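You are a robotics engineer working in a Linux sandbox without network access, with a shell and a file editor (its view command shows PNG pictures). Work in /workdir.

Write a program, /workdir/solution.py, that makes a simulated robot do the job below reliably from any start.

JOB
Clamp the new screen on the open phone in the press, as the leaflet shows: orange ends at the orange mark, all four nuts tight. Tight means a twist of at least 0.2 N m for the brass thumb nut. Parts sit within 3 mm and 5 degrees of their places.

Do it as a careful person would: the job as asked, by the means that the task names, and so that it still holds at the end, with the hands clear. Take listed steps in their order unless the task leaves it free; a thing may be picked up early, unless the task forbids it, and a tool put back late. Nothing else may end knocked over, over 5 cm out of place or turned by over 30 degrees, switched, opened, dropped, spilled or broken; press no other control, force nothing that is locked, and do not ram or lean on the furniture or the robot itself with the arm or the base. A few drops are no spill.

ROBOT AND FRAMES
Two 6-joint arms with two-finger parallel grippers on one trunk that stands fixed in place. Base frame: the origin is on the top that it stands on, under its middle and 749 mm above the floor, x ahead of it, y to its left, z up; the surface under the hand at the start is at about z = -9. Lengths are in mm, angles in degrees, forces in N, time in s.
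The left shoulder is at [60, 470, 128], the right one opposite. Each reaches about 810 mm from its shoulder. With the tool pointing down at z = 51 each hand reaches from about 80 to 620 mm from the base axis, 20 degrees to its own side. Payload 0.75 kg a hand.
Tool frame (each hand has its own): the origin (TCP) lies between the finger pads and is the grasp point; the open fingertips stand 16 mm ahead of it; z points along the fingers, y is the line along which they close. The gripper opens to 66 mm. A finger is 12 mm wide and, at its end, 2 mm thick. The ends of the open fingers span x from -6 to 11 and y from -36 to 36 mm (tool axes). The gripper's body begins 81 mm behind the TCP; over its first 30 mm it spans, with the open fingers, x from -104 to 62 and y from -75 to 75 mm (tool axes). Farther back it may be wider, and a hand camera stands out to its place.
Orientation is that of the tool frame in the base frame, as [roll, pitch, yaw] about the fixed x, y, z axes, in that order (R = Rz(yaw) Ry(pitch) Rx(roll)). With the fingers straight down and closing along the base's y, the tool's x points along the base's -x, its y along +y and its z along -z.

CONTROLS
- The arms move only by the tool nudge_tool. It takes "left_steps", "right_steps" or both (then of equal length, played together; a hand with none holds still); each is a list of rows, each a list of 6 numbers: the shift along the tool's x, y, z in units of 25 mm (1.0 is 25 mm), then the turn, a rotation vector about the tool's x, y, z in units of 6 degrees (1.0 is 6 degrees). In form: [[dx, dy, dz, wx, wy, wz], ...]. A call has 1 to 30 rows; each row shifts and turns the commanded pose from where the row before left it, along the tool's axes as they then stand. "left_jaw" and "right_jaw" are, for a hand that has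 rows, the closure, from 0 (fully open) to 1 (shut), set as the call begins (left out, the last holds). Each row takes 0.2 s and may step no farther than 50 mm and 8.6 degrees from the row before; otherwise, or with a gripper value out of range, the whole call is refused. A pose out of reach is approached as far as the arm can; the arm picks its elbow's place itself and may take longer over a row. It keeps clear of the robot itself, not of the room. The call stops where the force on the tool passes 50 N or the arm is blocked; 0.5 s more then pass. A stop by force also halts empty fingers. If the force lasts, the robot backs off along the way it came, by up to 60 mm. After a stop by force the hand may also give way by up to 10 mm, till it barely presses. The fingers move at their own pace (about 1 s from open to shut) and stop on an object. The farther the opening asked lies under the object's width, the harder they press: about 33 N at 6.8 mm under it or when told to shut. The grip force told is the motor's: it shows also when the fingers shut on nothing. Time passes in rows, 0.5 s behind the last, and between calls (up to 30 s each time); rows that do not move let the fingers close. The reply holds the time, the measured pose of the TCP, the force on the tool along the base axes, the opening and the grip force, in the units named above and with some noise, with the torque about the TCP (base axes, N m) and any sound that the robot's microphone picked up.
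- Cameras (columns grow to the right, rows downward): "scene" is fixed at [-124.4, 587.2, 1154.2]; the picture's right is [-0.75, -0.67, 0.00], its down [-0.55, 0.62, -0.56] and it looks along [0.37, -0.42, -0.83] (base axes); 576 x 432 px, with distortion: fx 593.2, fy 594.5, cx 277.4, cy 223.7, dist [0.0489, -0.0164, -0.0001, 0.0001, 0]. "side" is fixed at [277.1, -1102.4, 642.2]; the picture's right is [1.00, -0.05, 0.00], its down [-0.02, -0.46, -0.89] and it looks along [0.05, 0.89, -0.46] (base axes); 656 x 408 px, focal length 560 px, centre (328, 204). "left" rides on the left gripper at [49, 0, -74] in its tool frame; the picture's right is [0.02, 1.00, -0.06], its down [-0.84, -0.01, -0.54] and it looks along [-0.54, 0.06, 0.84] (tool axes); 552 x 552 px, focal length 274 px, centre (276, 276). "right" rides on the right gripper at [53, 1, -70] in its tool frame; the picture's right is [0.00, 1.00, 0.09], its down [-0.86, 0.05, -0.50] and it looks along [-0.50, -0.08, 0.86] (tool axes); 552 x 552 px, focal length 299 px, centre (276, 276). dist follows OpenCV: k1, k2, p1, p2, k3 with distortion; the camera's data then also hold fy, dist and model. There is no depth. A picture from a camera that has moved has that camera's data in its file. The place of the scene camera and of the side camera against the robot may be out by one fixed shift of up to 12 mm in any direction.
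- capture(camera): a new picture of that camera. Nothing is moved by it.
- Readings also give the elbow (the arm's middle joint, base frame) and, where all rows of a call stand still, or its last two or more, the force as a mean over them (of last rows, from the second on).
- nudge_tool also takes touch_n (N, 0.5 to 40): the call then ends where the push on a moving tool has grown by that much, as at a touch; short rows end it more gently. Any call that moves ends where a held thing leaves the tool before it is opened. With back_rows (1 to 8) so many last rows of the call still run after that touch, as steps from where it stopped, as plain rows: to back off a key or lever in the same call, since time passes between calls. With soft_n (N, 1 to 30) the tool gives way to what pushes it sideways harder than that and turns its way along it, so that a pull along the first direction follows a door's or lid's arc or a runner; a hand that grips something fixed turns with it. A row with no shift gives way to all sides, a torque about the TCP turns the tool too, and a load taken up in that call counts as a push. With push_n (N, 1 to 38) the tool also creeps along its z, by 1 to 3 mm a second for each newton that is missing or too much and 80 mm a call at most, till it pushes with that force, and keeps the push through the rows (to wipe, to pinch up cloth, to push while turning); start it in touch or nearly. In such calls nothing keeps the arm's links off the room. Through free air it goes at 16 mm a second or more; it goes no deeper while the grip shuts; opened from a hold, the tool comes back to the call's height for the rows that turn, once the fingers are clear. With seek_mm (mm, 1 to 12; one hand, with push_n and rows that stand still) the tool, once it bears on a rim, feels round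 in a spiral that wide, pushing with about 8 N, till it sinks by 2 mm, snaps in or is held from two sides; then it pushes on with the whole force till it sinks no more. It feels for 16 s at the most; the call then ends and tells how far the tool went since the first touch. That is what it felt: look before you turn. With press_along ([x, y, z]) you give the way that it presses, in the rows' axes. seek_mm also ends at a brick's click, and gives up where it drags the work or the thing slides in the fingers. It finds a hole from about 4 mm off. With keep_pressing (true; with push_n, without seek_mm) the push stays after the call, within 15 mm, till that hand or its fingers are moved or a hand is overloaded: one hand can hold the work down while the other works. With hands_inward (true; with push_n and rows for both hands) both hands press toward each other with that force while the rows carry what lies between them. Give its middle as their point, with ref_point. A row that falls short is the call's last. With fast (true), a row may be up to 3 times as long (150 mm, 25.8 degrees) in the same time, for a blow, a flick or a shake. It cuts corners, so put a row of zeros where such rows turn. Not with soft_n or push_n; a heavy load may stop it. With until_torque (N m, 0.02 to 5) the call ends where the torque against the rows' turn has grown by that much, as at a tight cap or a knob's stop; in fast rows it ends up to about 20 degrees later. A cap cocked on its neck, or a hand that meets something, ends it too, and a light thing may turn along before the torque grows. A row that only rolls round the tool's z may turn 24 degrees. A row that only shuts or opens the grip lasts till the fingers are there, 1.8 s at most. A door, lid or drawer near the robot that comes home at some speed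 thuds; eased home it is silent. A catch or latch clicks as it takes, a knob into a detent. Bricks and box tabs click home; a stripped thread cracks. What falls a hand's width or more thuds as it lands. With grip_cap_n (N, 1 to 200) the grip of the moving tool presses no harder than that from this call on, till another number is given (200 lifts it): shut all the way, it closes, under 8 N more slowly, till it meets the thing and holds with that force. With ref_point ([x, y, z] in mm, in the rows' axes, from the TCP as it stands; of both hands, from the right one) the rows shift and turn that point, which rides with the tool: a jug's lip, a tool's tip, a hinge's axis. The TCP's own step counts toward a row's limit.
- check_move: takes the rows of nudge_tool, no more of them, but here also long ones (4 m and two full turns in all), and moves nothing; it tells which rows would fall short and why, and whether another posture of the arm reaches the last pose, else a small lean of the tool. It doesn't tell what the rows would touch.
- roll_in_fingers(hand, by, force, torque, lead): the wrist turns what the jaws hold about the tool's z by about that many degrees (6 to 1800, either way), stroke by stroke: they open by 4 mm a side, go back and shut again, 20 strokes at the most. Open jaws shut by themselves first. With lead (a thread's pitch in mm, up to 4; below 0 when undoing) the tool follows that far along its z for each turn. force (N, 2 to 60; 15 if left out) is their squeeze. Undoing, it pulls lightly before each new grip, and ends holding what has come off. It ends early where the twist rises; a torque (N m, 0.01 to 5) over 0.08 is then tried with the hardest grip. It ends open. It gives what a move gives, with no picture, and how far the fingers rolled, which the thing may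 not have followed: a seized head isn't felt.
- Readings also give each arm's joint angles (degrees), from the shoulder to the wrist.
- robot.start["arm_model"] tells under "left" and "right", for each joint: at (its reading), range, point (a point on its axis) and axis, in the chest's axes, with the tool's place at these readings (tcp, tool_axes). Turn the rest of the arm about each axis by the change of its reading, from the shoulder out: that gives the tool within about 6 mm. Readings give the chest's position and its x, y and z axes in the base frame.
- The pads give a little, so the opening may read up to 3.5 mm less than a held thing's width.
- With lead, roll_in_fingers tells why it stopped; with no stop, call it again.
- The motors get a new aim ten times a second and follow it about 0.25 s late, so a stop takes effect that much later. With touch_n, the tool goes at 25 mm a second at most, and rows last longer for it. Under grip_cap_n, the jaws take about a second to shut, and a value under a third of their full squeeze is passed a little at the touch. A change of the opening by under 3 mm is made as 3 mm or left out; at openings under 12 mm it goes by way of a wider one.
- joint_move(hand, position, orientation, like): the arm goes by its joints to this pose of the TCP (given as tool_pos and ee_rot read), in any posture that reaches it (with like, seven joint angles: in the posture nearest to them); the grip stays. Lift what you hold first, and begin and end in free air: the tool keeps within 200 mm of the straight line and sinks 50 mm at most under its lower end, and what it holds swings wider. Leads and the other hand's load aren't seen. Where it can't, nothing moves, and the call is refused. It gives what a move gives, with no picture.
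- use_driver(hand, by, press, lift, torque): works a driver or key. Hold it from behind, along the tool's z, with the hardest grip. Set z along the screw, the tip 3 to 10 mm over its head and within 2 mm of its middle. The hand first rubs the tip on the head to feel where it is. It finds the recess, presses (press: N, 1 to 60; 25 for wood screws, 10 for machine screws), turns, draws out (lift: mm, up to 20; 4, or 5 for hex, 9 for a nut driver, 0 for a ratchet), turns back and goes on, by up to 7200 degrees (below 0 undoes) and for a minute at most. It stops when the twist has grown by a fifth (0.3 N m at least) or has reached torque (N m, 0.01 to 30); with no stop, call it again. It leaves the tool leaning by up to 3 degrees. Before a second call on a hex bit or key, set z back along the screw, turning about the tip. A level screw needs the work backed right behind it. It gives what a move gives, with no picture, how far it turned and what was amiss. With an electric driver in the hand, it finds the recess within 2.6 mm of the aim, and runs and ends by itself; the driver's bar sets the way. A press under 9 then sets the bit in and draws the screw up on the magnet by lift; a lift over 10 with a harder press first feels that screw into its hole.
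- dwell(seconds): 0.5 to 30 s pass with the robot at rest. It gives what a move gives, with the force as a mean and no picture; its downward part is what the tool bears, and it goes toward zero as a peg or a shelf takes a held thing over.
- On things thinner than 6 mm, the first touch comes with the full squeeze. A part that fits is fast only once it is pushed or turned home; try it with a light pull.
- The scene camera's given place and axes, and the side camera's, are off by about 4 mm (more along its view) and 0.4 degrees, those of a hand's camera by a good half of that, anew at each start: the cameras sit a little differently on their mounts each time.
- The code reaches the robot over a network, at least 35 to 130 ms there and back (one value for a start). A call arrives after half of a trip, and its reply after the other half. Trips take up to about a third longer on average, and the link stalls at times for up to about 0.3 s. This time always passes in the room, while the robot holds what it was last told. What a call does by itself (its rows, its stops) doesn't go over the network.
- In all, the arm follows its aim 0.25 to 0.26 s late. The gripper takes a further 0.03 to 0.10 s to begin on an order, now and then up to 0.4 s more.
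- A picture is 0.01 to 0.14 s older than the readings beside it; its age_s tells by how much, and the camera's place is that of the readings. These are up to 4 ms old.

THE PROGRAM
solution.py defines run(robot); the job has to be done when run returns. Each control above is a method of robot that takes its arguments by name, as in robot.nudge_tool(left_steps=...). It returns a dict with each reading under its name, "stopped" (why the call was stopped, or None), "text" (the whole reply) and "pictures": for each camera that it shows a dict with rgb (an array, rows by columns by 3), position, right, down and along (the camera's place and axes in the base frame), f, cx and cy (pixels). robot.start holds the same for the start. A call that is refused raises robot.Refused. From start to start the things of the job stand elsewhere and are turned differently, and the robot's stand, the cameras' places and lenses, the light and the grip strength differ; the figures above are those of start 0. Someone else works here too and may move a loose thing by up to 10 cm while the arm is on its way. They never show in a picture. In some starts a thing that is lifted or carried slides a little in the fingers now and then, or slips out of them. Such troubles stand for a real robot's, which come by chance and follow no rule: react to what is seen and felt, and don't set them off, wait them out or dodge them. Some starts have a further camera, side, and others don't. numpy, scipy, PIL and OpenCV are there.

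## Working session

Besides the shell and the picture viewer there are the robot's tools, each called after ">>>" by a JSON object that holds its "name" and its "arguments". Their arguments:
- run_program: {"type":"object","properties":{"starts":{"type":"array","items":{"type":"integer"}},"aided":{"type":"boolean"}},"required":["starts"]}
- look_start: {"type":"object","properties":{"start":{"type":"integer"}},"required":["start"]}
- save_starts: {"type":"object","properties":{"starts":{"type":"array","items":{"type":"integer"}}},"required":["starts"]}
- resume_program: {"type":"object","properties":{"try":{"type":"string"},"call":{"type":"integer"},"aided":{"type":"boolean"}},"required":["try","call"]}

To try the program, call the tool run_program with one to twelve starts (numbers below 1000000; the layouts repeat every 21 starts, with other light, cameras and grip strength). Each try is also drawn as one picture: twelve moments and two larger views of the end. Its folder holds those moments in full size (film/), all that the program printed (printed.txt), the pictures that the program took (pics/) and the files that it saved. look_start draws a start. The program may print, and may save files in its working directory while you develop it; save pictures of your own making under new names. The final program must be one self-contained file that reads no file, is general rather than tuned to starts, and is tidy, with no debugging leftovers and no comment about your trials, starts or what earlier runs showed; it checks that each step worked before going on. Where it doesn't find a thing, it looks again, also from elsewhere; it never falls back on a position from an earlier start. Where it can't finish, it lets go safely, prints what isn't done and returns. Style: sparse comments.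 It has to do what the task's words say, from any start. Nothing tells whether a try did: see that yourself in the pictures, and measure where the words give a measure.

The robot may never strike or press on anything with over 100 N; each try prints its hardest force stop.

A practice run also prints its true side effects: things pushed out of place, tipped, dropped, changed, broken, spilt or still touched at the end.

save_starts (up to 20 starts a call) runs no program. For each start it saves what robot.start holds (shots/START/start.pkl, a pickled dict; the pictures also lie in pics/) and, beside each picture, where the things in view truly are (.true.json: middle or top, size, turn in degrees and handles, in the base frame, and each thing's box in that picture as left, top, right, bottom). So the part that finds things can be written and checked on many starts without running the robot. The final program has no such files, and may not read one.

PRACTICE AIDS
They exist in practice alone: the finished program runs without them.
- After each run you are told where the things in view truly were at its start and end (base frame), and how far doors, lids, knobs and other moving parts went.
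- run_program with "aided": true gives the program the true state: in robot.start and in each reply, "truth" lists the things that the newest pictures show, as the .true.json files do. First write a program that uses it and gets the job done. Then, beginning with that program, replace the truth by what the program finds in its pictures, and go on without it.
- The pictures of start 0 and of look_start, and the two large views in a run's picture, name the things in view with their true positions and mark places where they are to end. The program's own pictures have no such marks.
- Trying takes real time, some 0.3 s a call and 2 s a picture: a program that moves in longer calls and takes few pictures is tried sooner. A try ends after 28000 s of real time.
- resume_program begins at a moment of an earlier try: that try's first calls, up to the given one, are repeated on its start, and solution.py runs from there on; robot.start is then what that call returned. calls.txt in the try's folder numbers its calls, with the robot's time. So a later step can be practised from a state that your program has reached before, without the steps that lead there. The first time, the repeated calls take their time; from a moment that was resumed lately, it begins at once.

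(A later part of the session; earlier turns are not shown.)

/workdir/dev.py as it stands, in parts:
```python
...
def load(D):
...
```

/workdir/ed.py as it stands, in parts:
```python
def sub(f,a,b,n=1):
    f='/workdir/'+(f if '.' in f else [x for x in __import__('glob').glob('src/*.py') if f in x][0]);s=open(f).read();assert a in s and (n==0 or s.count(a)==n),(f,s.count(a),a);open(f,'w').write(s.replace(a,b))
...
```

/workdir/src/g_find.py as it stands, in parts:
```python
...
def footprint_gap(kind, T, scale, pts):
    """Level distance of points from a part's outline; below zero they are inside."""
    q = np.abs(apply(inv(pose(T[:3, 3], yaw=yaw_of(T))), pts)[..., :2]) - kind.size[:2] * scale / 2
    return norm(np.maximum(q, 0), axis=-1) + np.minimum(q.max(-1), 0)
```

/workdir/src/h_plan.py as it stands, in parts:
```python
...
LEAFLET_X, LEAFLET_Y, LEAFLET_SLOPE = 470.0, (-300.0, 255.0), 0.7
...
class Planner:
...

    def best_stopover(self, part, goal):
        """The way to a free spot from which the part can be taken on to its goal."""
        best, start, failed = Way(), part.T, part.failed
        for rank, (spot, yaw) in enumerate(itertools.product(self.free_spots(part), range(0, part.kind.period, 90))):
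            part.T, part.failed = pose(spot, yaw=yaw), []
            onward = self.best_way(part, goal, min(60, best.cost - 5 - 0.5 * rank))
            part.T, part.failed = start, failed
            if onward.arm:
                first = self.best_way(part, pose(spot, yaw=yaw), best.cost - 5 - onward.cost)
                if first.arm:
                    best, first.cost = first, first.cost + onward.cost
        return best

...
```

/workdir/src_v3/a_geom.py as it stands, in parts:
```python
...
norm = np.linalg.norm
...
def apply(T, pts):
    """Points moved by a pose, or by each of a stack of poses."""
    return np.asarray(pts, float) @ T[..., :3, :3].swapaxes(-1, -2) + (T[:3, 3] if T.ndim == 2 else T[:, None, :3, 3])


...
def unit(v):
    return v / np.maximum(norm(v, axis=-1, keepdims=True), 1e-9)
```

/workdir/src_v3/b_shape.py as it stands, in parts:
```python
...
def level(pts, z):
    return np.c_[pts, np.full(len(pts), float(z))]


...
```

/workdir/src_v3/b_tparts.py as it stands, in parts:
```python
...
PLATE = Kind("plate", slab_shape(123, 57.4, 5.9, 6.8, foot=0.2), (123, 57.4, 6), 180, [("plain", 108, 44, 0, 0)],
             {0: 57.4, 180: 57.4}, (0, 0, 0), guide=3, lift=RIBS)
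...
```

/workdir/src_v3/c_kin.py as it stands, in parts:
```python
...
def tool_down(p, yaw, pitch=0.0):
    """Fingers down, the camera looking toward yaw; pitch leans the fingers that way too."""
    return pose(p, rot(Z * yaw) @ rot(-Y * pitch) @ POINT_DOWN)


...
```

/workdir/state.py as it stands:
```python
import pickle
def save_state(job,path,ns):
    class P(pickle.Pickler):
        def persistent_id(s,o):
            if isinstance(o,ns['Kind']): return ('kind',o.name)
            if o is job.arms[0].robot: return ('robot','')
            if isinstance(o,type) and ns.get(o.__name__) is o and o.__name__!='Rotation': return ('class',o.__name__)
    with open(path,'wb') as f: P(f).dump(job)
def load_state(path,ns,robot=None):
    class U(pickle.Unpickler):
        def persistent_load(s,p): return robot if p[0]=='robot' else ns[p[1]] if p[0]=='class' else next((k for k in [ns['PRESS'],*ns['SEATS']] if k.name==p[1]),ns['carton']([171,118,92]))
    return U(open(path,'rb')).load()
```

View /workdir/runs/035_start315/film.png

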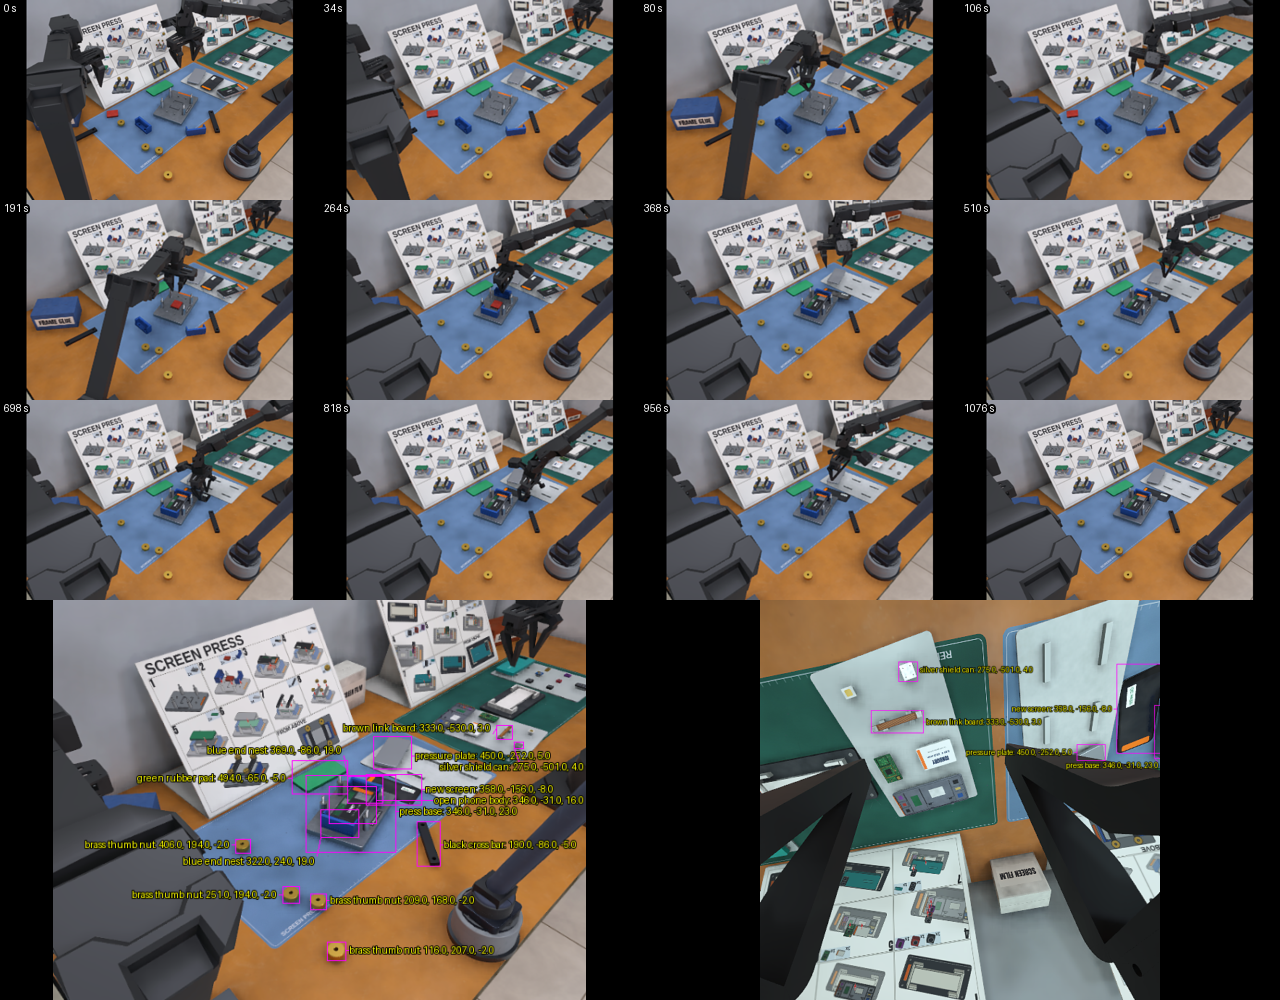

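```bash
cd /workdir; ls runs/035_start315 | head; ls runs/035_start315/pics | wc -l; head -5 runs/035_start315/calls.txt | cut -c1-250; cat pv.py; cat cl2.py; cat lg.sh; cat hooks.py; cat build.py
```

```text
calls.txt
film
film.png
pics
printed.txt
solution.py
292
1 1.2 s joint_move
2 3.4 s nudge_tool
3 4.2 s joint_move
4 4.9 s joint_move
5 6.3 s nudge_tool
# pv.py run cols scale call... : montage of the pictures taken at (or just before) my call numbers
from dev import *
D=glob.glob(f'runs/{sys.argv[1]}')[0];r,calls=load(D);fs=[]
for c in sys.argv[4:]:
    i=min(int(c),len(calls))-1
    while not(isinstance(calls[i][2],dict) and 'file' in calls[i][2]): i-=1
    fs.append(calls[i][2]['file'])
mont(fs,int(sys.argv[2]),float(sys.argv[3]))
# cl2.py run from to : tool, force, torque, joints, base truth
from dev import *
D=glob.glob(f'runs/{sys.argv[1]}')[0];r,calls=load(D)
for i in range(int(sys.argv[2])-1,min(len(calls),int(sys.argv[3]))):
    n,kw,o=calls[i]
    if isinstance(o,str) or n=='capture': print(i+1,n);continue
    s=kw.get('hand') or ('left' if 'left_steps' in kw else 'right');p=o[s+'_tool_pos'];tr=o.get('truth',[])
    b=[(t['centre'],t['yaw'],t['tilt']) for t in tr if t['name']=='press base'];t=sorted([t for t in tr if (sys.argv[4:] or ['nut'])[0] in t['name']],key=lambda t:norm(np.subtract(t['centre'],p)))[:1]
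    print(' '.join(map(str,[i+1,n[0],len(kw.get(s+'_steps',[])),round(kw.get(s+'_jaw',-1),1),p,'F',o[s+'_wrist_force'],o[s+'_torque'][2],'w',o[s+'_gripper_width'],'q',o[s+'_joint angles'][3],o[s+'_joint angles'][6],b,[(t['centre'],t['yaw'],t['tilt']) for t in t]])).replace('.0','').replace(',','').replace('[(','').replace(')]',''))
lg () 
{ 
    awk -v a=$2 -v b=$3 '{n=substr($1,2)+0} n>=a&&n<=b' runs/$1/out.txt | cut -c1-170
}

# ======== development hooks
import pickle, time, traceback
np.set_printoptions(precision=2, suppress=True, linewidth=200)
OUT=open('out.txt','w');CALLS=[]
def dbg(*a): print(f'[{len(CALLS)}]',*a,file=OUT,flush=True)
class Spy:
    def __init__(s,r): s._r=r;s.start=r.start;s.Refused=r.Refused;s.truth=r.start.get('truth');s.t=0;s.seen=[]
    def __getattr__(s,name):
        f=getattr(s._r,name)
        def g(**kw):
            try: o=f(**kw)
            except s._r.Refused as e:
                CALLS.append((name,kw,str(e)));dbg('REFUSED',name,e);raise
            CALLS.append((name,kw,{k:({c:{a:b for a,b in p.items() if a!='rgb'} for c,p in v.items()} if k=='pictures' else v) for k,v in o.items()}))
            s.truth=o.get('truth',s.truth);s.t=o.get('time_s',s.t)
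            if name=='capture': s.seen=s.seen[-60:]+list(o.get('truth',[]))
            extra=[l for l in o['text'].split('\n') if not l.startswith(('left_','right_','chest','time_s','taken','every row','stops so far')) and 'joints allow' not in l]
            if extra or o['stopped']: dbg('  reply',name,extra or o['stopped'])
            return o
        return g
_run=run
def run(robot):
    global SPY
    SPY=Spy(robot);t=time.process_time()
    try: _run(SPY)
    except Exception: dbg(traceback.format_exc());print('CRASH')
    dbg('cpu',round(time.process_time()-t),'t',SPY.t)
    pickle.dump((robot.start,CALLS),open('calls.pkl','wb'));pickle.dump(MOVES,open('moves.pkl','wb'));pickle.dump(HUNTS,open('hunts.pkl','wb'))
TN={PRESS:'press base',NEST:'blue end nest',BED:'red bed block',PHONE:'open phone body',SCREEN:'new screen',PAD:'green rubber pad',PLATE:'pressure plate',BAR:'black cross bar',NUT:'brass thumb nut'}
tp=lambda t:pose([*t['centre'][:2],t['foot_top_z'][0]],yaw=t['yaw'])
def true_miss(kind,near):
    tr=SPY.truth or [];b=[t for t in tr if t['name']=='press base'];c=[t for t in tr if t['name']==TN[kind]]
    if not b or not c: return ''
    s=JOB.scale;G=min((tp(b[0])@pose(S[:3,3]*s,S[:3,:3]) for S in SEATS[kind]),key=lambda G:norm((G-near)[:3,3]));t=min(c,key=lambda t:norm(tp(t)[:3,3]-G[:3,3]));d=untwist(inv(G)@tp(t))
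    return f"TRUE {(near[:3,:3].T@(tp(t)-G)[:3,3]).round(1)} yaw {d[5]:.0f} tilt {t.get('tilt')} base {b[0]['centre'][:2]} {b[0]['yaw']}"
HUNTS=[]
def keep_hunt(job,views,part,fit):
    c=[t for t in SPY.seen if t['name']==TN[part.kind]];m=part.kind.middle(fit.T,job.scale)
    c=[t for t in c if all(norm(t['centre']-p.kind.middle(p.T,job.scale))>12 for p in job.of_kind(part.kind))]
    HUNTS.append(dict(kind=part.kind.name,guess=part.T,T=fit.T,rating=fit.rating,scale=job.scale,table=job.world.table,base=job.base,parts=[(p.kind.name,p.T,p.seat) for p in job.parts],truth=c[-1:],all=SPY.seen[-40:],call=len(CALLS),
        views=[dict(png=cv2.imencode('.png',v.rgb)[1],cam=v.T,f=v.f,free=np.packbits(v.free>.5)) for v in views]))
    return f"{m.round()} yaw {yaw_of(fit.T):.0f} tilt {tilt_of(fit.T):.0f} from {part.T[:3,3].round()} TRUE {[(t['centre'],t['yaw'],t.get('tilt')) for t in c[-1:]]}"
_init=Bench.__init__
def init(s,r):
    global JOB
    JOB=s;_init(s,r)
Bench.__init__=init
MOVES=[];_follow=Arm.follow
def follow(s,path,**kw):
    m=dict(side=s.side,start=s.q,aim0=s.aim,target=path[-1],prev=path[-2] if len(path)>1 else s.q,n=len(path),slack=s.slack.copy(),kw=kw,loads=s.loads(path[-1]))
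    _follow(s,path,**kw);m.update(aim=s.aim,q=s.q,call=len(CALLS),err=(s.tool()-s.tool(path[-1]))[:3,3]);MOVES.append(m)
Arm.follow=follow
exec(open('/workdir/state.py').read())
import os,resource
_step=Job.step
def step(s,kind):
    save_state(s,f'state{len(CALLS)}.pkl',globals());dbg('rss',resource.getrusage(0).ru_maxrss//1024);return _step(s,kind)
Job.step=step
def resumed(robot,path):
    global JOB
    JOB=load_state('/workdir/'+path,globals(),robot);return JOB
import glob,sys
s=''.join(open(f).read() for f in sorted(glob.glob('/workdir/src/*.py')))
if len(sys.argv)>1:
    for f in sys.argv[2:]: s+='\n'+open(f).read()
    s+=open('/workdir/hooks.py').read()
else: s=''.join(l for l in s.splitlines(True) if not l.lstrip().startswith('dbg('))
open('/workdir/solution.py','w').write(s.rstrip()+'\n');compile(s,'s','exec')
```

```bash
cd /workdir && ls runs/035_start315/pics | sed -n '120,292p' | grep png | tr '\n' ' '; cat mont.py | head -30; grep -n "def mont" -A14 dev.py; grep -n capture runs/035_start315/calls.txt | awk '{print NR":"$1":"$2}' | sed -n '55,100p' | tr '\n' ' '
```

```text
239_right.png 244_right.png 250_right.png 253_right.png 256_right.png 263_right.png 274_right.png 277_right.png 281_right.png 285_right.png 289_right.png 292_right.png 305_right.png 309_right.png 312_right.png 317_right.png 320_right.png 324_right.png 339_right.png 343_right.png 346_right.png 362_right.png 365_right.png 369_right.png 389_right.png 392_right.png 395_right.png 408_right.png 411_right.png 416_right.png 428_right.png 432_right.png 435_right.png 449_right.png 452_right.png 458_right.png 475_right.png 478_right.png 481_right.png 497_right.png 500_right.png 506_right.png 521_right.png 525_right.png 531_right.png 547_right.png 550_right.png 553_right.png 569_right.png 572_right.png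 578_right.png 595_right.png 598_right.png 604_right.png 620_right.png 624_right.png 630_right.png 646_right.png 649_right.png 655_right.png 672_right.png 675_right.png 681_right.png 697_right.png 700_right.png 707_right.png 722_right.png 725_right.png 731_right.png 748_right.png 751_right.png 757_right.png 773_right.png 776_right.png 782_right.png 799_right.png 802_right.png 805_right.png 820_right.png 823_right.png 829_right.png 846_right.png 849_right.png 855_right.png 871_right.png 874_right.png 880_right.png import sys,cv2,numpy as np,glob
def mont(files,cols,scale,out='v/a.png',flip=True):
    ims=[]
    for f in files:
        im=cv2.imread(f) if isinstance(f,str) else f
        if flip: im=im[::-1,::-1]
        im=cv2.resize(im,None,fx=scale,fy=scale,interpolation=cv2.INTER_CUBIC if scale>1 else cv2.INTER_AREA)
        if isinstance(f,str): cv2.putText(im,f.split('/')[-1][:-4],(4,16),0,.5,(0,255,255),1)
        ims.append(im)
    while len(ims)%cols: ims.append(ims[0]*0)
    cv2.imwrite(out,np.vstack([np.hstack(ims[i:i+cols]) for i in range(0,len(ims),cols)]))
if __name__=='__main__': mont(sys.argv[3:],int(sys.argv[1]),float(sys.argv[2]))
55:206:206:310.7 56:208:208:313.2 57:213:213:319.2 58:218:218:330.3 59:221:221:332.6 60:224:224:334.7 61:231:231:341.7 62:241:241:358.7 63:244:244:363.7 64:247:247:368.8 65:251:251:385.3 66:254:254:387.6 67:257:257:389.7 68:270:270:407.9 69:273:273:412.9 70:276:276:417.9 71:280:280:434.4 72:283:283:436.6 73:287:287:439.4 74:302:302:455.9 75:305:305:459.1 76:308:308:462.0 77:323:323:485.0 78:326:326:488.2 79:330:330:491.8 80:349:349:510.8 81:352:352:513.8 82:355:355:516.6 83:367:367:538.6 84:370:370:541.0 85:375:375:544.6 86:387:387:565.2 87:390:390:567.4 88:393:393:569.5 89:407:407:583.8 90:410:410:585.9 91:416:416:590.3 92:432:432:613.0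 93:435:435:615.2 94:438:438:617.3 95:453:453:640.0 96:456:456:642.1 97:462:462:646.5 98:477:477:662.0 99:480:480:664.1 100:486:486:668.5 
```

```bash
cd /workdir && P=runs/035_start315/pics; python3 mont.py 4 0.6 $(for n in 250 256 263 274 277 281 292 305 309 312 324 346; do echo $P/${n}_right.png; done)
```

```text
(no output)
```

View /workdir/v/a.png

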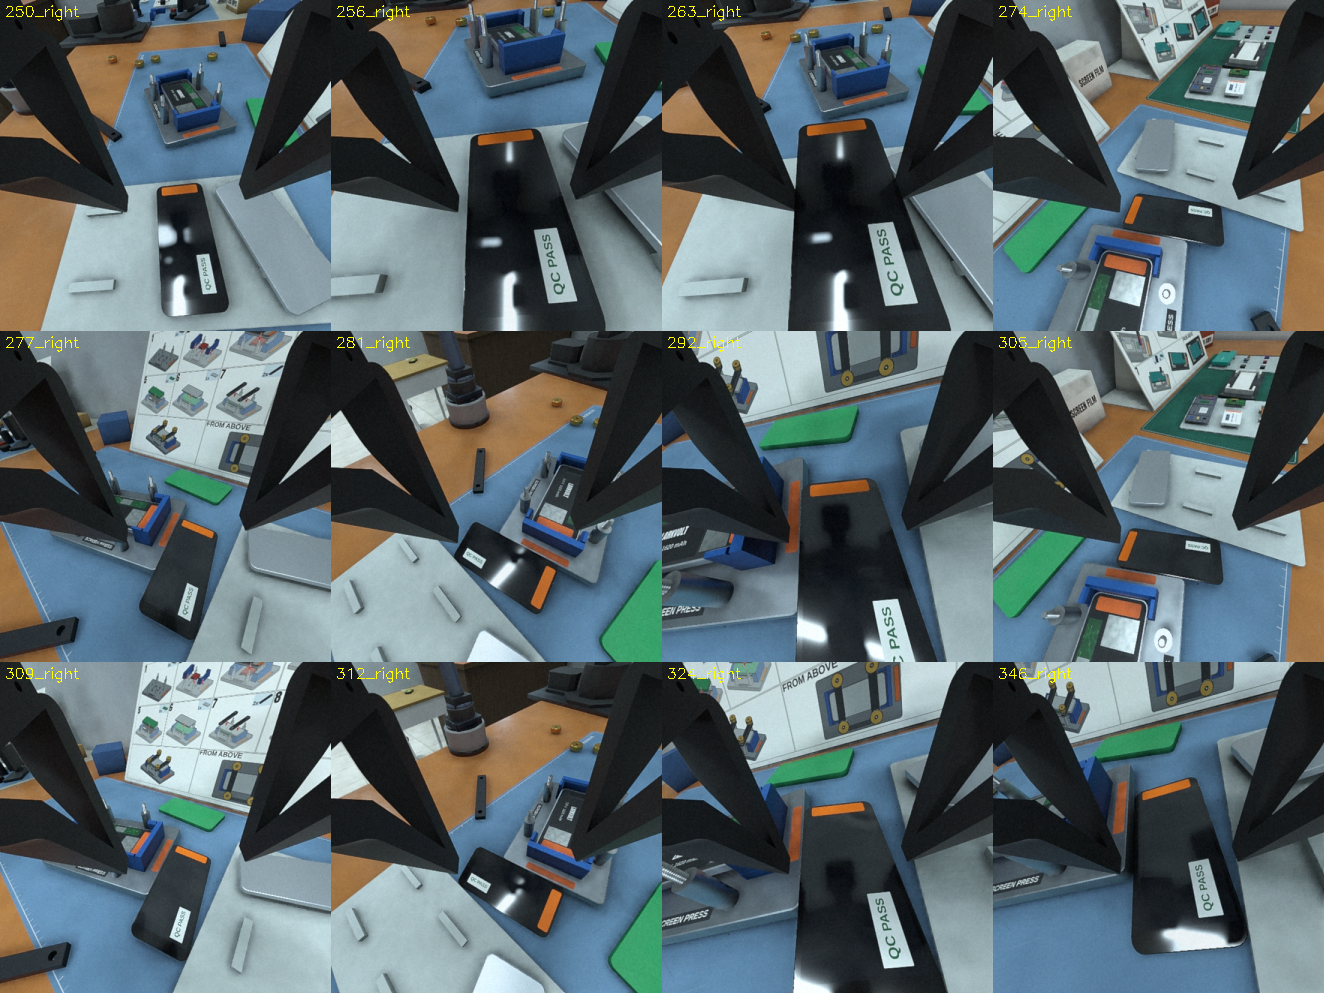

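```bash
cd /workdir && P=runs/035_start315/pics; python3 mont.py 4 0.6 $(for n in 369 395 416 435 458 481 506 531 578 655 757 880; do echo $P/${n}_right.png; done); cat chaos.py; echo ------; cat chaos2.py; cat state.py
```

```text
_send=Arm.send;RNG=np.random.default_rng();DROPS={NUT:2}
def send(s,aims,**extra):
    if JOB.load and not extra and len(aims)>3 and DROPS.get(JOB.load.kind) and s.tool()[2,3]>JOB.world.table+60 and norm((s.tool(aims[-1])-s.tool(aims[0]))[:2,3])>25 and RNG.random()<0.6:
        DROPS[JOB.load.kind]-=1;k=min(len(aims)-1,RNG.integers(2,len(aims)+4));_send(s,aims[:k]);_send(s,(aims+aims[-1:]*3)[k:k+2],**{s.side+'_jaw':max(0,1-(s.width+14)/66)});s.jaws(0,20,6)
        raise Trouble('CHAOS drop '+JOB.load.kind.name)
    return _send(s,aims,**extra)
Arm.send=send
------
OVER=[[BED,NEST,PHONE,SCREEN,SCREEN,PAD,PLATE,BAR][i] for i in np.random.default_rng().choice(8,2,replace=False)];_line=Job.line_up
def line_up(s,goal,height):
    if s.load.kind in OVER:
        OVER.remove(s.load.kind);_line(s,goal,height+8);s.arm.jaws(s.arm.width+8);s.arm.glide(s.arm.within_reach(raised(s.arm.tool(),30)))
        raise Trouble('CHAOS drop '+s.load.kind.name)
    return _line(s,goal,height)
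Job.line_up=line_up
import pickle
def save_state(job,path,ns):
    class P(pickle.Pickler):
        def persistent_id(s,o):
            if isinstance(o,ns['Kind']): return ('kind',o.name)
            if o is job.arms[0].robot: return ('robot','')
            if isinstance(o,type) and ns.get(o.__name__) is o and o.__name__!='Rotation': return ('class',o.__name__)
    with open(path,'wb') as f: P(f).dump(job)
def load_state(path,ns,robot=None):
    class U(pickle.Unpickler):
        def persistent_load(s,p): return robot if p[0]=='robot' else ns[p[1]] if p[0]=='class' else next((k for k in [ns['PRESS'],*ns['SEATS']] if k.name==p[1]),ns['carton']([171,118,92]))
    return U(open(path,'rb')).load()
```

View /workdir/v/a.png

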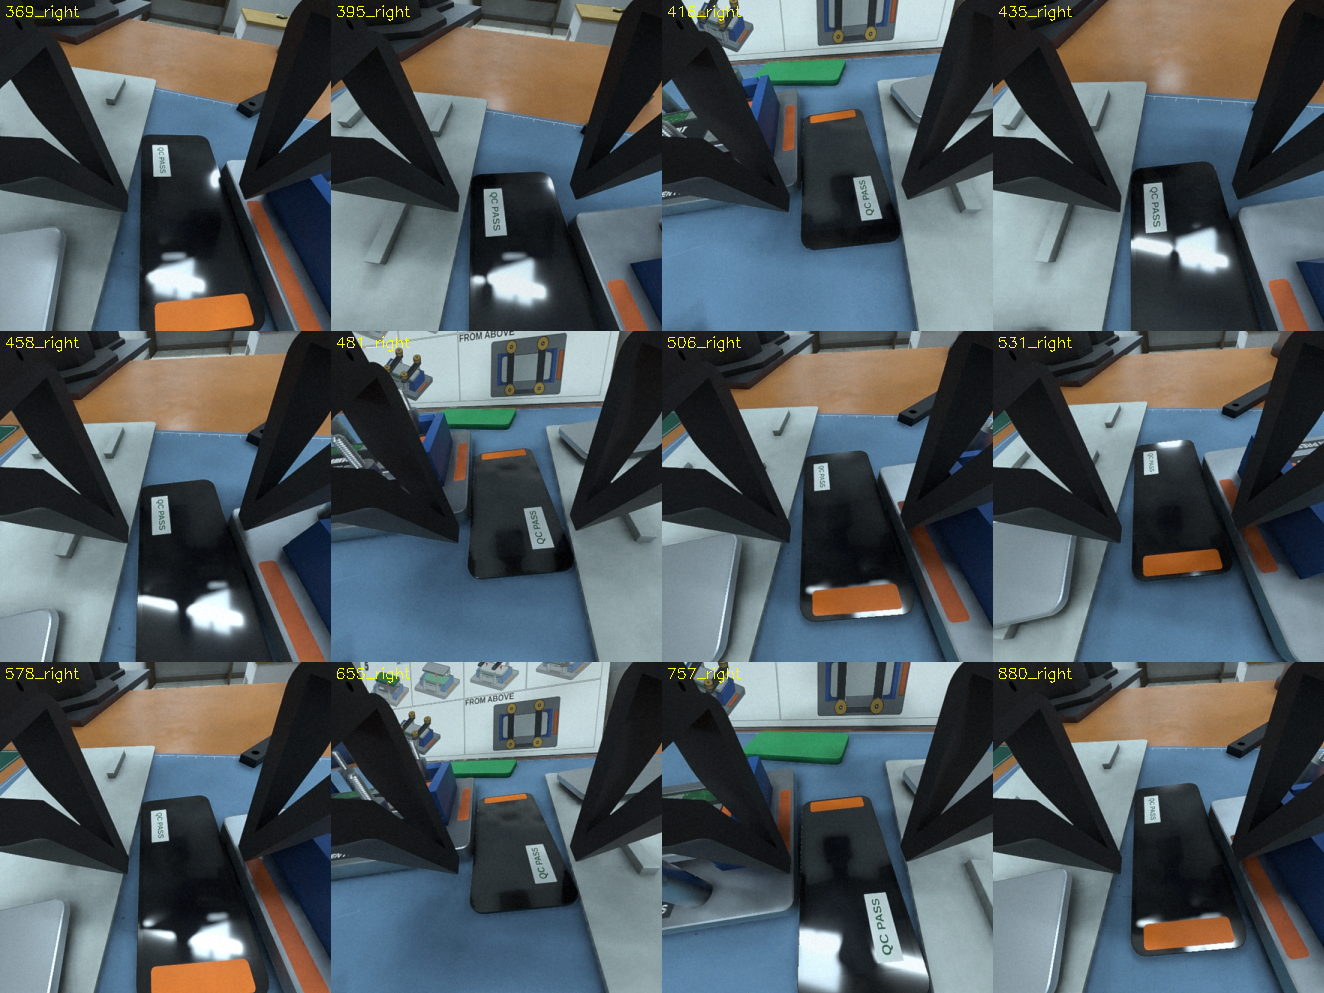

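View /workdir/runs/035_start318/film.png

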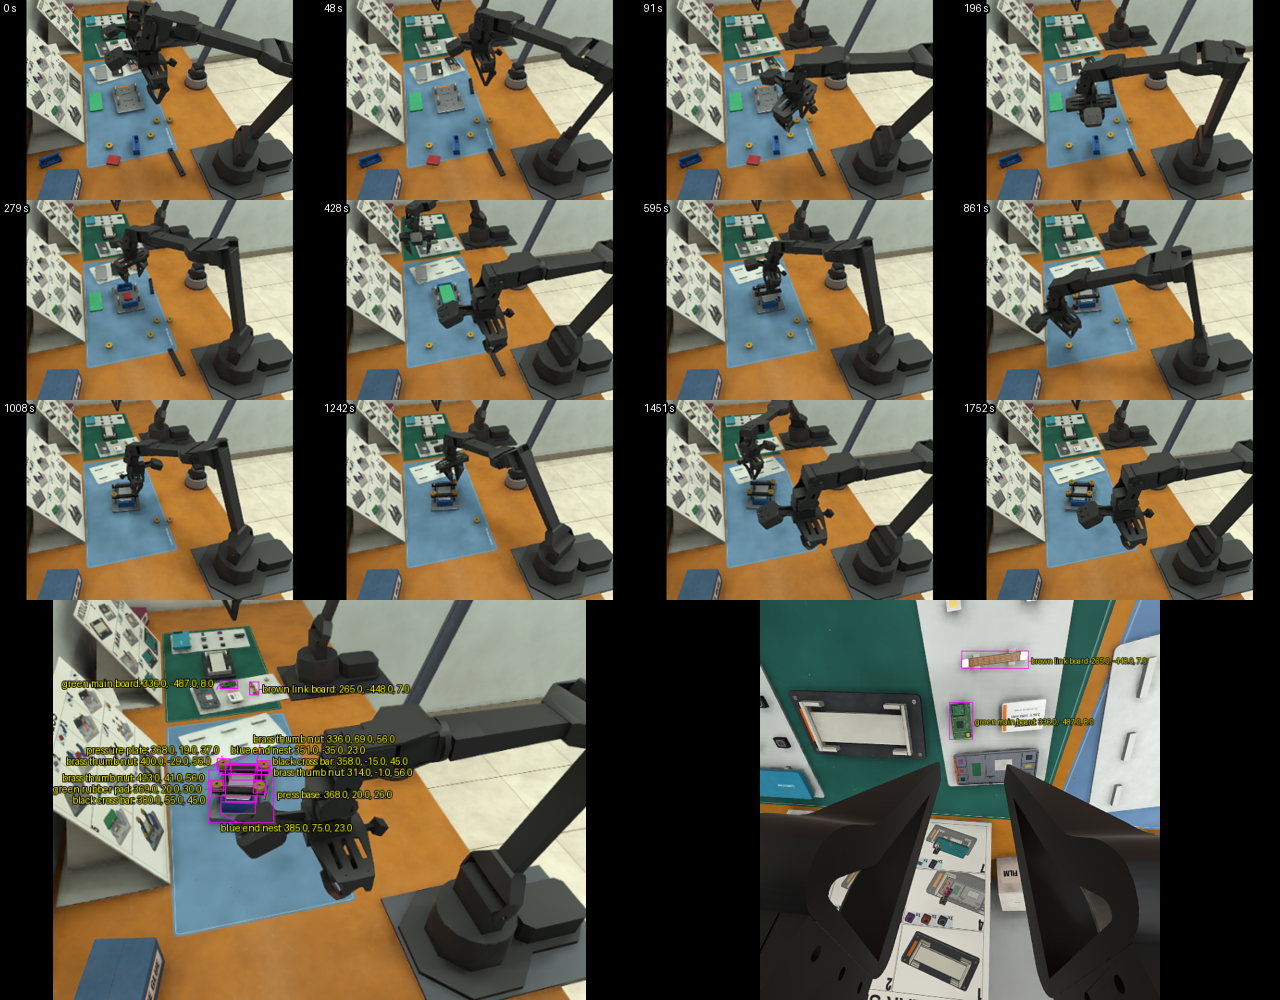

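```bash
cd /workdir
python3 - <<'E'
import pickle,numpy as np
L=pickle.load(open('layouts.pkl','rb'))
print(type(L))
it=L.items() if isinstance(L,dict) else enumerate(L)
for k,v in it:
    if k==0: print(str(v)[:600])
E
```

```text
<class 'tuple'>
{0: [{'name': 'press base', 'centre': [345.0, -33.0, 23.0], 'size': [180.0, 124.0, 63.0], 'yaw': -67.0, 'tilt': 0, 'foot_top_z': [-9.0, 54.0], 'box': [292, 208, 377, 271]}, {'name': 'blue end nest', 'centre': [196.0, 8.0, 5.0], 'size': [25.0, 70.0, 29.0], 'yaw': 150.0, 'tilt': 0, 'foot_top_z': [-9.0, 20.0], 'box': [252, 219, 278, 246]}, {'name': 'blue end nest', 'centre': [338.0, 141.0, 5.0], 'size': [25.0, 70.0, 29.0], 'yaw': -86.0, 'tilt': 0, 'foot_top_z': [-9.0, 20.0], 'box': [311, 196, 341, 212]}, {'name': 'red bed block', 'centre': [477.0, 190.0, -5.0], 'size': [44.0, 36.0, 8.0], 'yaw': -
```

```bash
cd /workdir && ls runs/035_start318/film; python3 - <<'E'
import cv2,glob,numpy as np
fs=sorted(glob.glob('runs/035_start318/film/*'))[:12]
ims=[cv2.resize(cv2.imread(f)[150:280,130:300],None,fx=1.8,fy=1.8,interpolation=cv2.INTER_CUBIC) for f in fs]
cv2.imwrite('v/a.png',np.vstack([np.hstack(ims[i:i+4]) for i in range(0,12,4)]))
import pickle
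L,S=pickle.load(open('layouts.pkl','rb'))[:2]
for k,v in L.items():
    r=[t for t in v if 'rest' in t['name']]
    row=[np.array([t for t in v if t['name']==n][0]['centre'][:2]) for n in ('open phone body','new screen','pressure plate')]
    d=row[2]-row[0]
    if r: print(k,r[0]['size'],r[0]['foot_top_z'],(np.mean(row,0)-r[0]['centre'][:2]).round(),round((np.degrees(np.arctan2(d[1],d[0]))-r[0]['yaw'])%180-90),round(np.hypot(*d)))
E
```

```text
00_0s.png
01_48s.png
02_91s.png
03_196s.png
04_279s.png
05_428s.png
06_595s.png
07_861s.png
08_1008s.png
09_1242s.png
10_1451s.png
11_1752s.png
```

View /workdir/v/a.png

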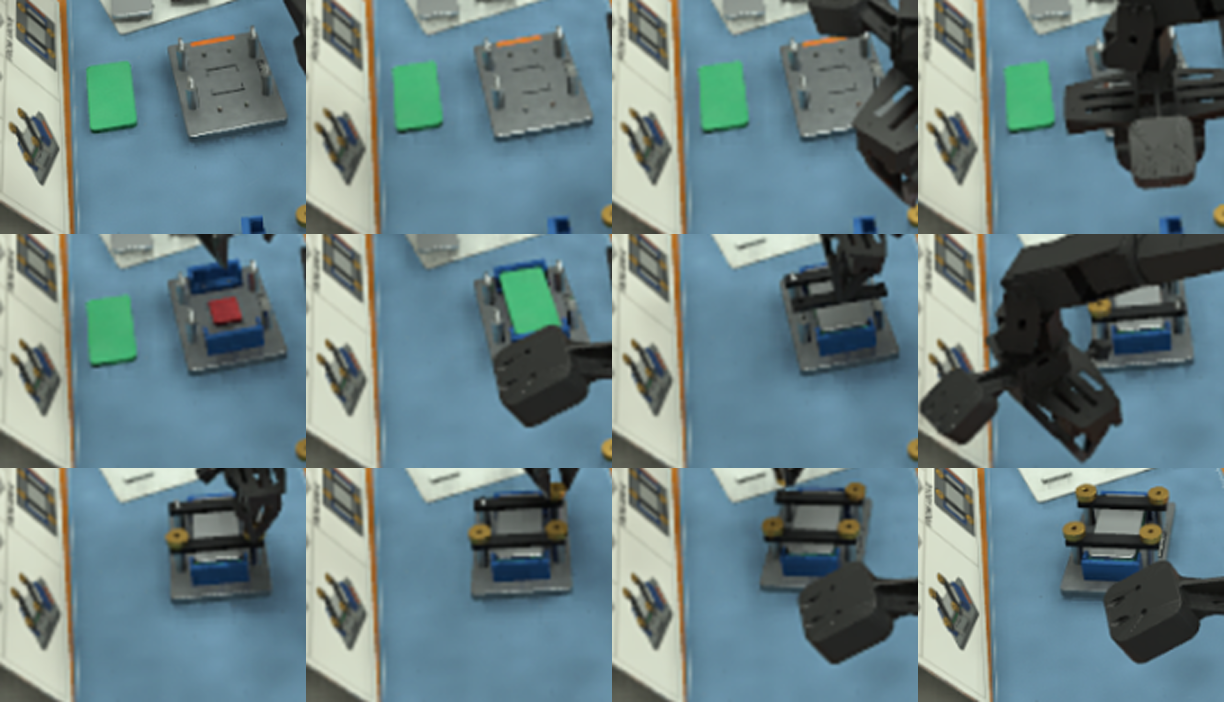

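```bash
cd /workdir && python3 - <<'E'
import pickle,glob,json,numpy as np
L=pickle.load(open('layouts.pkl','rb'))[0]
for k,v in L.items():
    r=[]
    for f in glob.glob(f'shots/{k}/**/*.true.json',recursive=True):
        j=json.load(open(f));j=j if isinstance(j,list) else j.get('things',[])
        r+=[t for t in j if 'ribbed' in t['name']]
    row=[np.array([t for t in v if t['name']==n][0]['centre'][:2]) for n in ('open phone body','new screen','pressure plate')]
    d=row[2]-row[0];s=v[0]['size'][0]/180
    if r: print(k,(np.array(r[0]['size'])/s).round(),r[0]['foot_top_z'],(np.mean(row,0)-r[0]['centre'][:2]).round(),round((np.degrees(np.arctan2(d[1],d[0]))-r[0]['yaw'])%180-90),round(np.hypot(*d)/s))
E
grep -n "dbg(" src/*.py | cut -c1-210; grep -n "self.rest\|keep_off" src/*.py | cut -c1-160
```

```text
0 [146. 266.  11.] [-9.0, 2.0] [-1.  1.] -1 183
2 [137. 242.  10.] [-4.0, 8.0] [ 1. -1.] -5 170
3 [160. 266.  11.] [-4.0, 7.0] [0. 1.] 2 181
4 [156. 293.  11.] [-2.0, 8.0] [-1. -1.] -2 199
6 [157. 281.  11.] [-10.0, 2.0] [6. 1.] 0 204
7 [157. 259.  11.] [-5.0, 6.0] [ 0. -1.] 0 178
9 [156. 245.  11.] [-1.0, 10.0] [ 0. -5.] 8 166
10 [140. 269.  10.] [-1.0, 10.0] [ 2. -1.] -2 183
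11 [132. 244.  10.] [-3.0, 8.0] [-4. -2.] -5 155
12 [140. 237.  11.] [-8.0, 4.0] [ 3. -5.] -8 157
13 [135. 261.  11.] [-3.0, 8.0] [6. 6.] 6 196
14 [144. 244.  10.] [-8.0, 3.0] [2. 9.] 9 179
16 [150. 242.   9.] [-4.0, 7.0] [3. 3.] 6 169
17 [137. 247.  11.] [-8.0, 3.0] [ 1. -7.] -6 170
18 [143. 257.  11.] [-1.0, 10.0] [ 6. -0.] -1 186
19 [144. 273.  12.] [-4.0, 7.0] [ 2. -3.] -1 184
20 [139. 281.  10.] [-8.0, 2.0] [ 4. -1.] 0 204
src/g_find.py:256:    dbg('carton', round(score, 2), kind.size, T[:2, 3], round(yaw_of(T)))
src/i_job.py:137:                    dbg('calib', arm.side, round(fit.score, 2), round(float(fit.rating), 2))
src/i_job.py:145:                dbg('misfit', np.array([s.misfit for s in seen]), self.world.table, self.scale)
src/i_job.py:163:        dbg('base', round(fit.score, 2), round(float(fit.rating), 2), round(fit.count), change)
src/i_job.py:196:                dbg('stock', kind.name, f'{rating:.2f} {T[0, 3]:.0f},{T[1, 3]:.0f},{yaw_of(T):.0f}', round(min(gaps)))
src/i_job.py:233:            dbg('HUNT', kind.name, np.array([fit.rating, fit.score, fit.worst, fit.count]), keep_hunt(self, views, part, fit))
src/i_job.py:266:        dbg('locate', kind.name, round(best.score, 2), round(float(best.rating), 2), round(best.count), change)
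src/i_job.py:290:        dbg('load', np.array([best.rating, slid.rating]), round(best.count), untwist(inv(pivot) @ best.T @ inv(expected) @ pivot), *([] if doubted(slid) <= best.rating else ['SLID', untwist(inv
src/i_job.py:353:        dbg('at grasp', untwist(inv(above(0)) @ arm.tool()), arm.reply[arm.side + '_wrist_force'])
src/i_job.py:360:        dbg('width', way.arm.width, round(way.width, 1), way.arm.reply[way.arm.side + '_grasp_force'])
src/i_job.py:423:        dbg('lined up', self.miss(goal()), true_miss(self.load.kind, goal()))
src/i_job.py:442:            dbg('down', round(height, 1), miss, self.arm.reply[self.arm.side + '_wrist_force'], true_miss(kind, goal()))
src/i_job.py:468:            dbg('CONFIRM', part.kind.name, round(float(fit.rating), 2), untwist(inv(seat) @ fit.T), true_miss(part.kind, seat))
src/i_job.py:486:            dbg('feel', (places[-1] - goal[:3, 3]).round(1), arm.reply[arm.side + '_wrist_force'][2], true_miss(NUT, goal))
src/i_job.py:505:            dbg('nut down', self.miss(goal()), true_miss(NUT, goal()), caught is not None)
src/i_job.py:529:        dbg('regrip', nut.wound, round(float(fit.rating), 2), (fit.T - nut.T)[:3, 3], round(tilt_of(fit.T), 1), round(fit.T[2, 3] - self.seat_pose(NUT, nut.seat)[2, 3], 1), true_miss(NUT, nut.T
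src/i_job.py:558:        dbg('stroke', nut.wound, np.array(free[-6:]), np.array(hard), arm.width, round(arm.rolled()), round(np.median(free), 2), round(sunk, 1), press)
src/i_job.py:604:            dbg('=== DRAW', round(reach), round(length), way.arm.side, way.key[1:], round(way.cost))
src/i_job.py:610:                dbg('pulled', (arm.tool() - start)[:3, 3], arm.reply[arm.side + '_wrist_force'])
src/i_job.py:634:            dbg('stopover', way.cost, stopover.cost)
src/i_job.py:648:        dbg('=== MOVE', kind.name, part.T[:3, 3], round(tilt_of(part.T)), index, way.arm.side, way.key[1:], round(way.cost, 1), SPY.t)
src/i_job.py:713:                dbg('TROUBLE', trouble)
src/h_plan.py:52:    def __init__(self, world, things, keep_off):
src/h_plan.py:53:        self.world, self.things, self.keep_off, self.scale = world, things, keep_off, world.scale
src/h_plan.py:146:        gaps += [norm(grid[:, :2] - p[:2], axis=1) - 100 for p in self.keep_off]
src/i_job.py:32:        self.parts, self.hints, self.rest, self.clutter = [], [], [], []
src/i_job.py:201:        self.rest = self.rest or self.slots_of_rest()
src/i_job.py:322:        return Planner(self.world, self.things(), self.rest)
```

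```bash
cd /workdir && cp -r src src_v4 && cat ed.py && python3 - <<'E'
from ed import *
sub('h_plan.py','''    def best_stopover(self, part, goal):''','''    def way_out(self, part):
        """A slide over the table that leaves a part more room, and the tool's pose for pressing on its top."""
        rim = np.array(list(itertools.product(np.linspace(-0.5, 0.5, 7), repeat=2))) * part.kind.size[:2]
        shifts = level(np.random.normal(size=(80, 2)), 0)
        shifts = unit(shifts) * np.random.uniform(20, 55, (80, 1))
        pts = apply(part.T, level(rim * self.scale, 0)) + np.multiply.outer([0.3, 0.6, 1], shifts)[:, :, None]
        gaps = [footprint_gap(thing.kind, thing.T, self.scale, pts) for thing in self.things if thing is not part]
        gaps += [footprint_gap(PLATE, slot, self.scale, pts) - 12 for slot in self.keep_off] + [LEAFLET_X + 50 - pts[..., 0]]
        shift = shifts[np.argmax(np.min(gaps, (0, 3)).clip(None, 15).sum(0) - 0.1 * norm(shifts, axis=1))]
        top = apply(part.T, Z * part.kind.size[2] * self.scale) + 15 * Z
        return shift, [tool_down(top, yaw) for yaw in range(0, 360, 30)]

    def best_stopover(self, part, goal):''')
sub('h_plan.py','gaps += [norm(grid[:, :2] - p[:2], axis=1) - 100 for p in self.keep_off]','gaps += [norm(grid[:, :2] - slot[:2, 3], axis=1) - 100 for slot in self.keep_off]')
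E
sed -n 203,215p src/i_job.py
```

```text
def sub(f,a,b,n=1):
    f='/workdir/'+(f if '.' in f else [x for x in __import__('glob').glob('src/*.py') if f in x][0]);s=open(f).read();assert a in s and (n==0 or s.count(a)==n),(f,s.count(a),a);open(f,'w').write(s.replace(a,b))
def between(f,a,b,new):
    f='/workdir/'+(f if '.' in f else [x for x in __import__('glob').glob('src/*.py') if f in x][0]);s=open(f).read();i=s.index(a);j=s.index(b,i);open(f,'w').write(s[:i]+new+s[j:])
    def slots_of_rest(self):
        """Phone, screen and plate lie in a row, so two of them tell where the third is."""
        row = [next((part.T for part in self.of_kind(kind)), None) for kind in (PHONE, SCREEN, PLATE)]
        found = [T for T in row if T is not None]
        if len(found) == 2:
            k = [T is None for T in row].index(True)
            a, b = (T[:3, 3] for T in found)
            found.append(pose(a + (b - a) * (-1, 0.5, 2)[k], found[0][:3, :3]))
            self.hints.insert(0, Part((PHONE, SCREEN, PLATE)[k], found[-1]))
        return [T[:3, 3] for T in found]

    def forget(self, part):
        self.parts.remove(part)Traceback (most recent call last):
  File "<stdin>", line 2, in <module>
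  File "/workdir/ed.py", line 2, in sub
    f='/workdir/'+(f if '.' in f else [x for x in __import__('glob').glob('src/*.py') if f in x][0]);s=open(f).read();assert a in s and (n==0 or s.count(a)==n),(f,s.count(a),a);open(f,'w').write(s.replace(a,b))
                                                                                                       ~~~~^^^
FileNotFoundError: [Errno 2] No such file or directory: '/workdir/h_plan.py'
```

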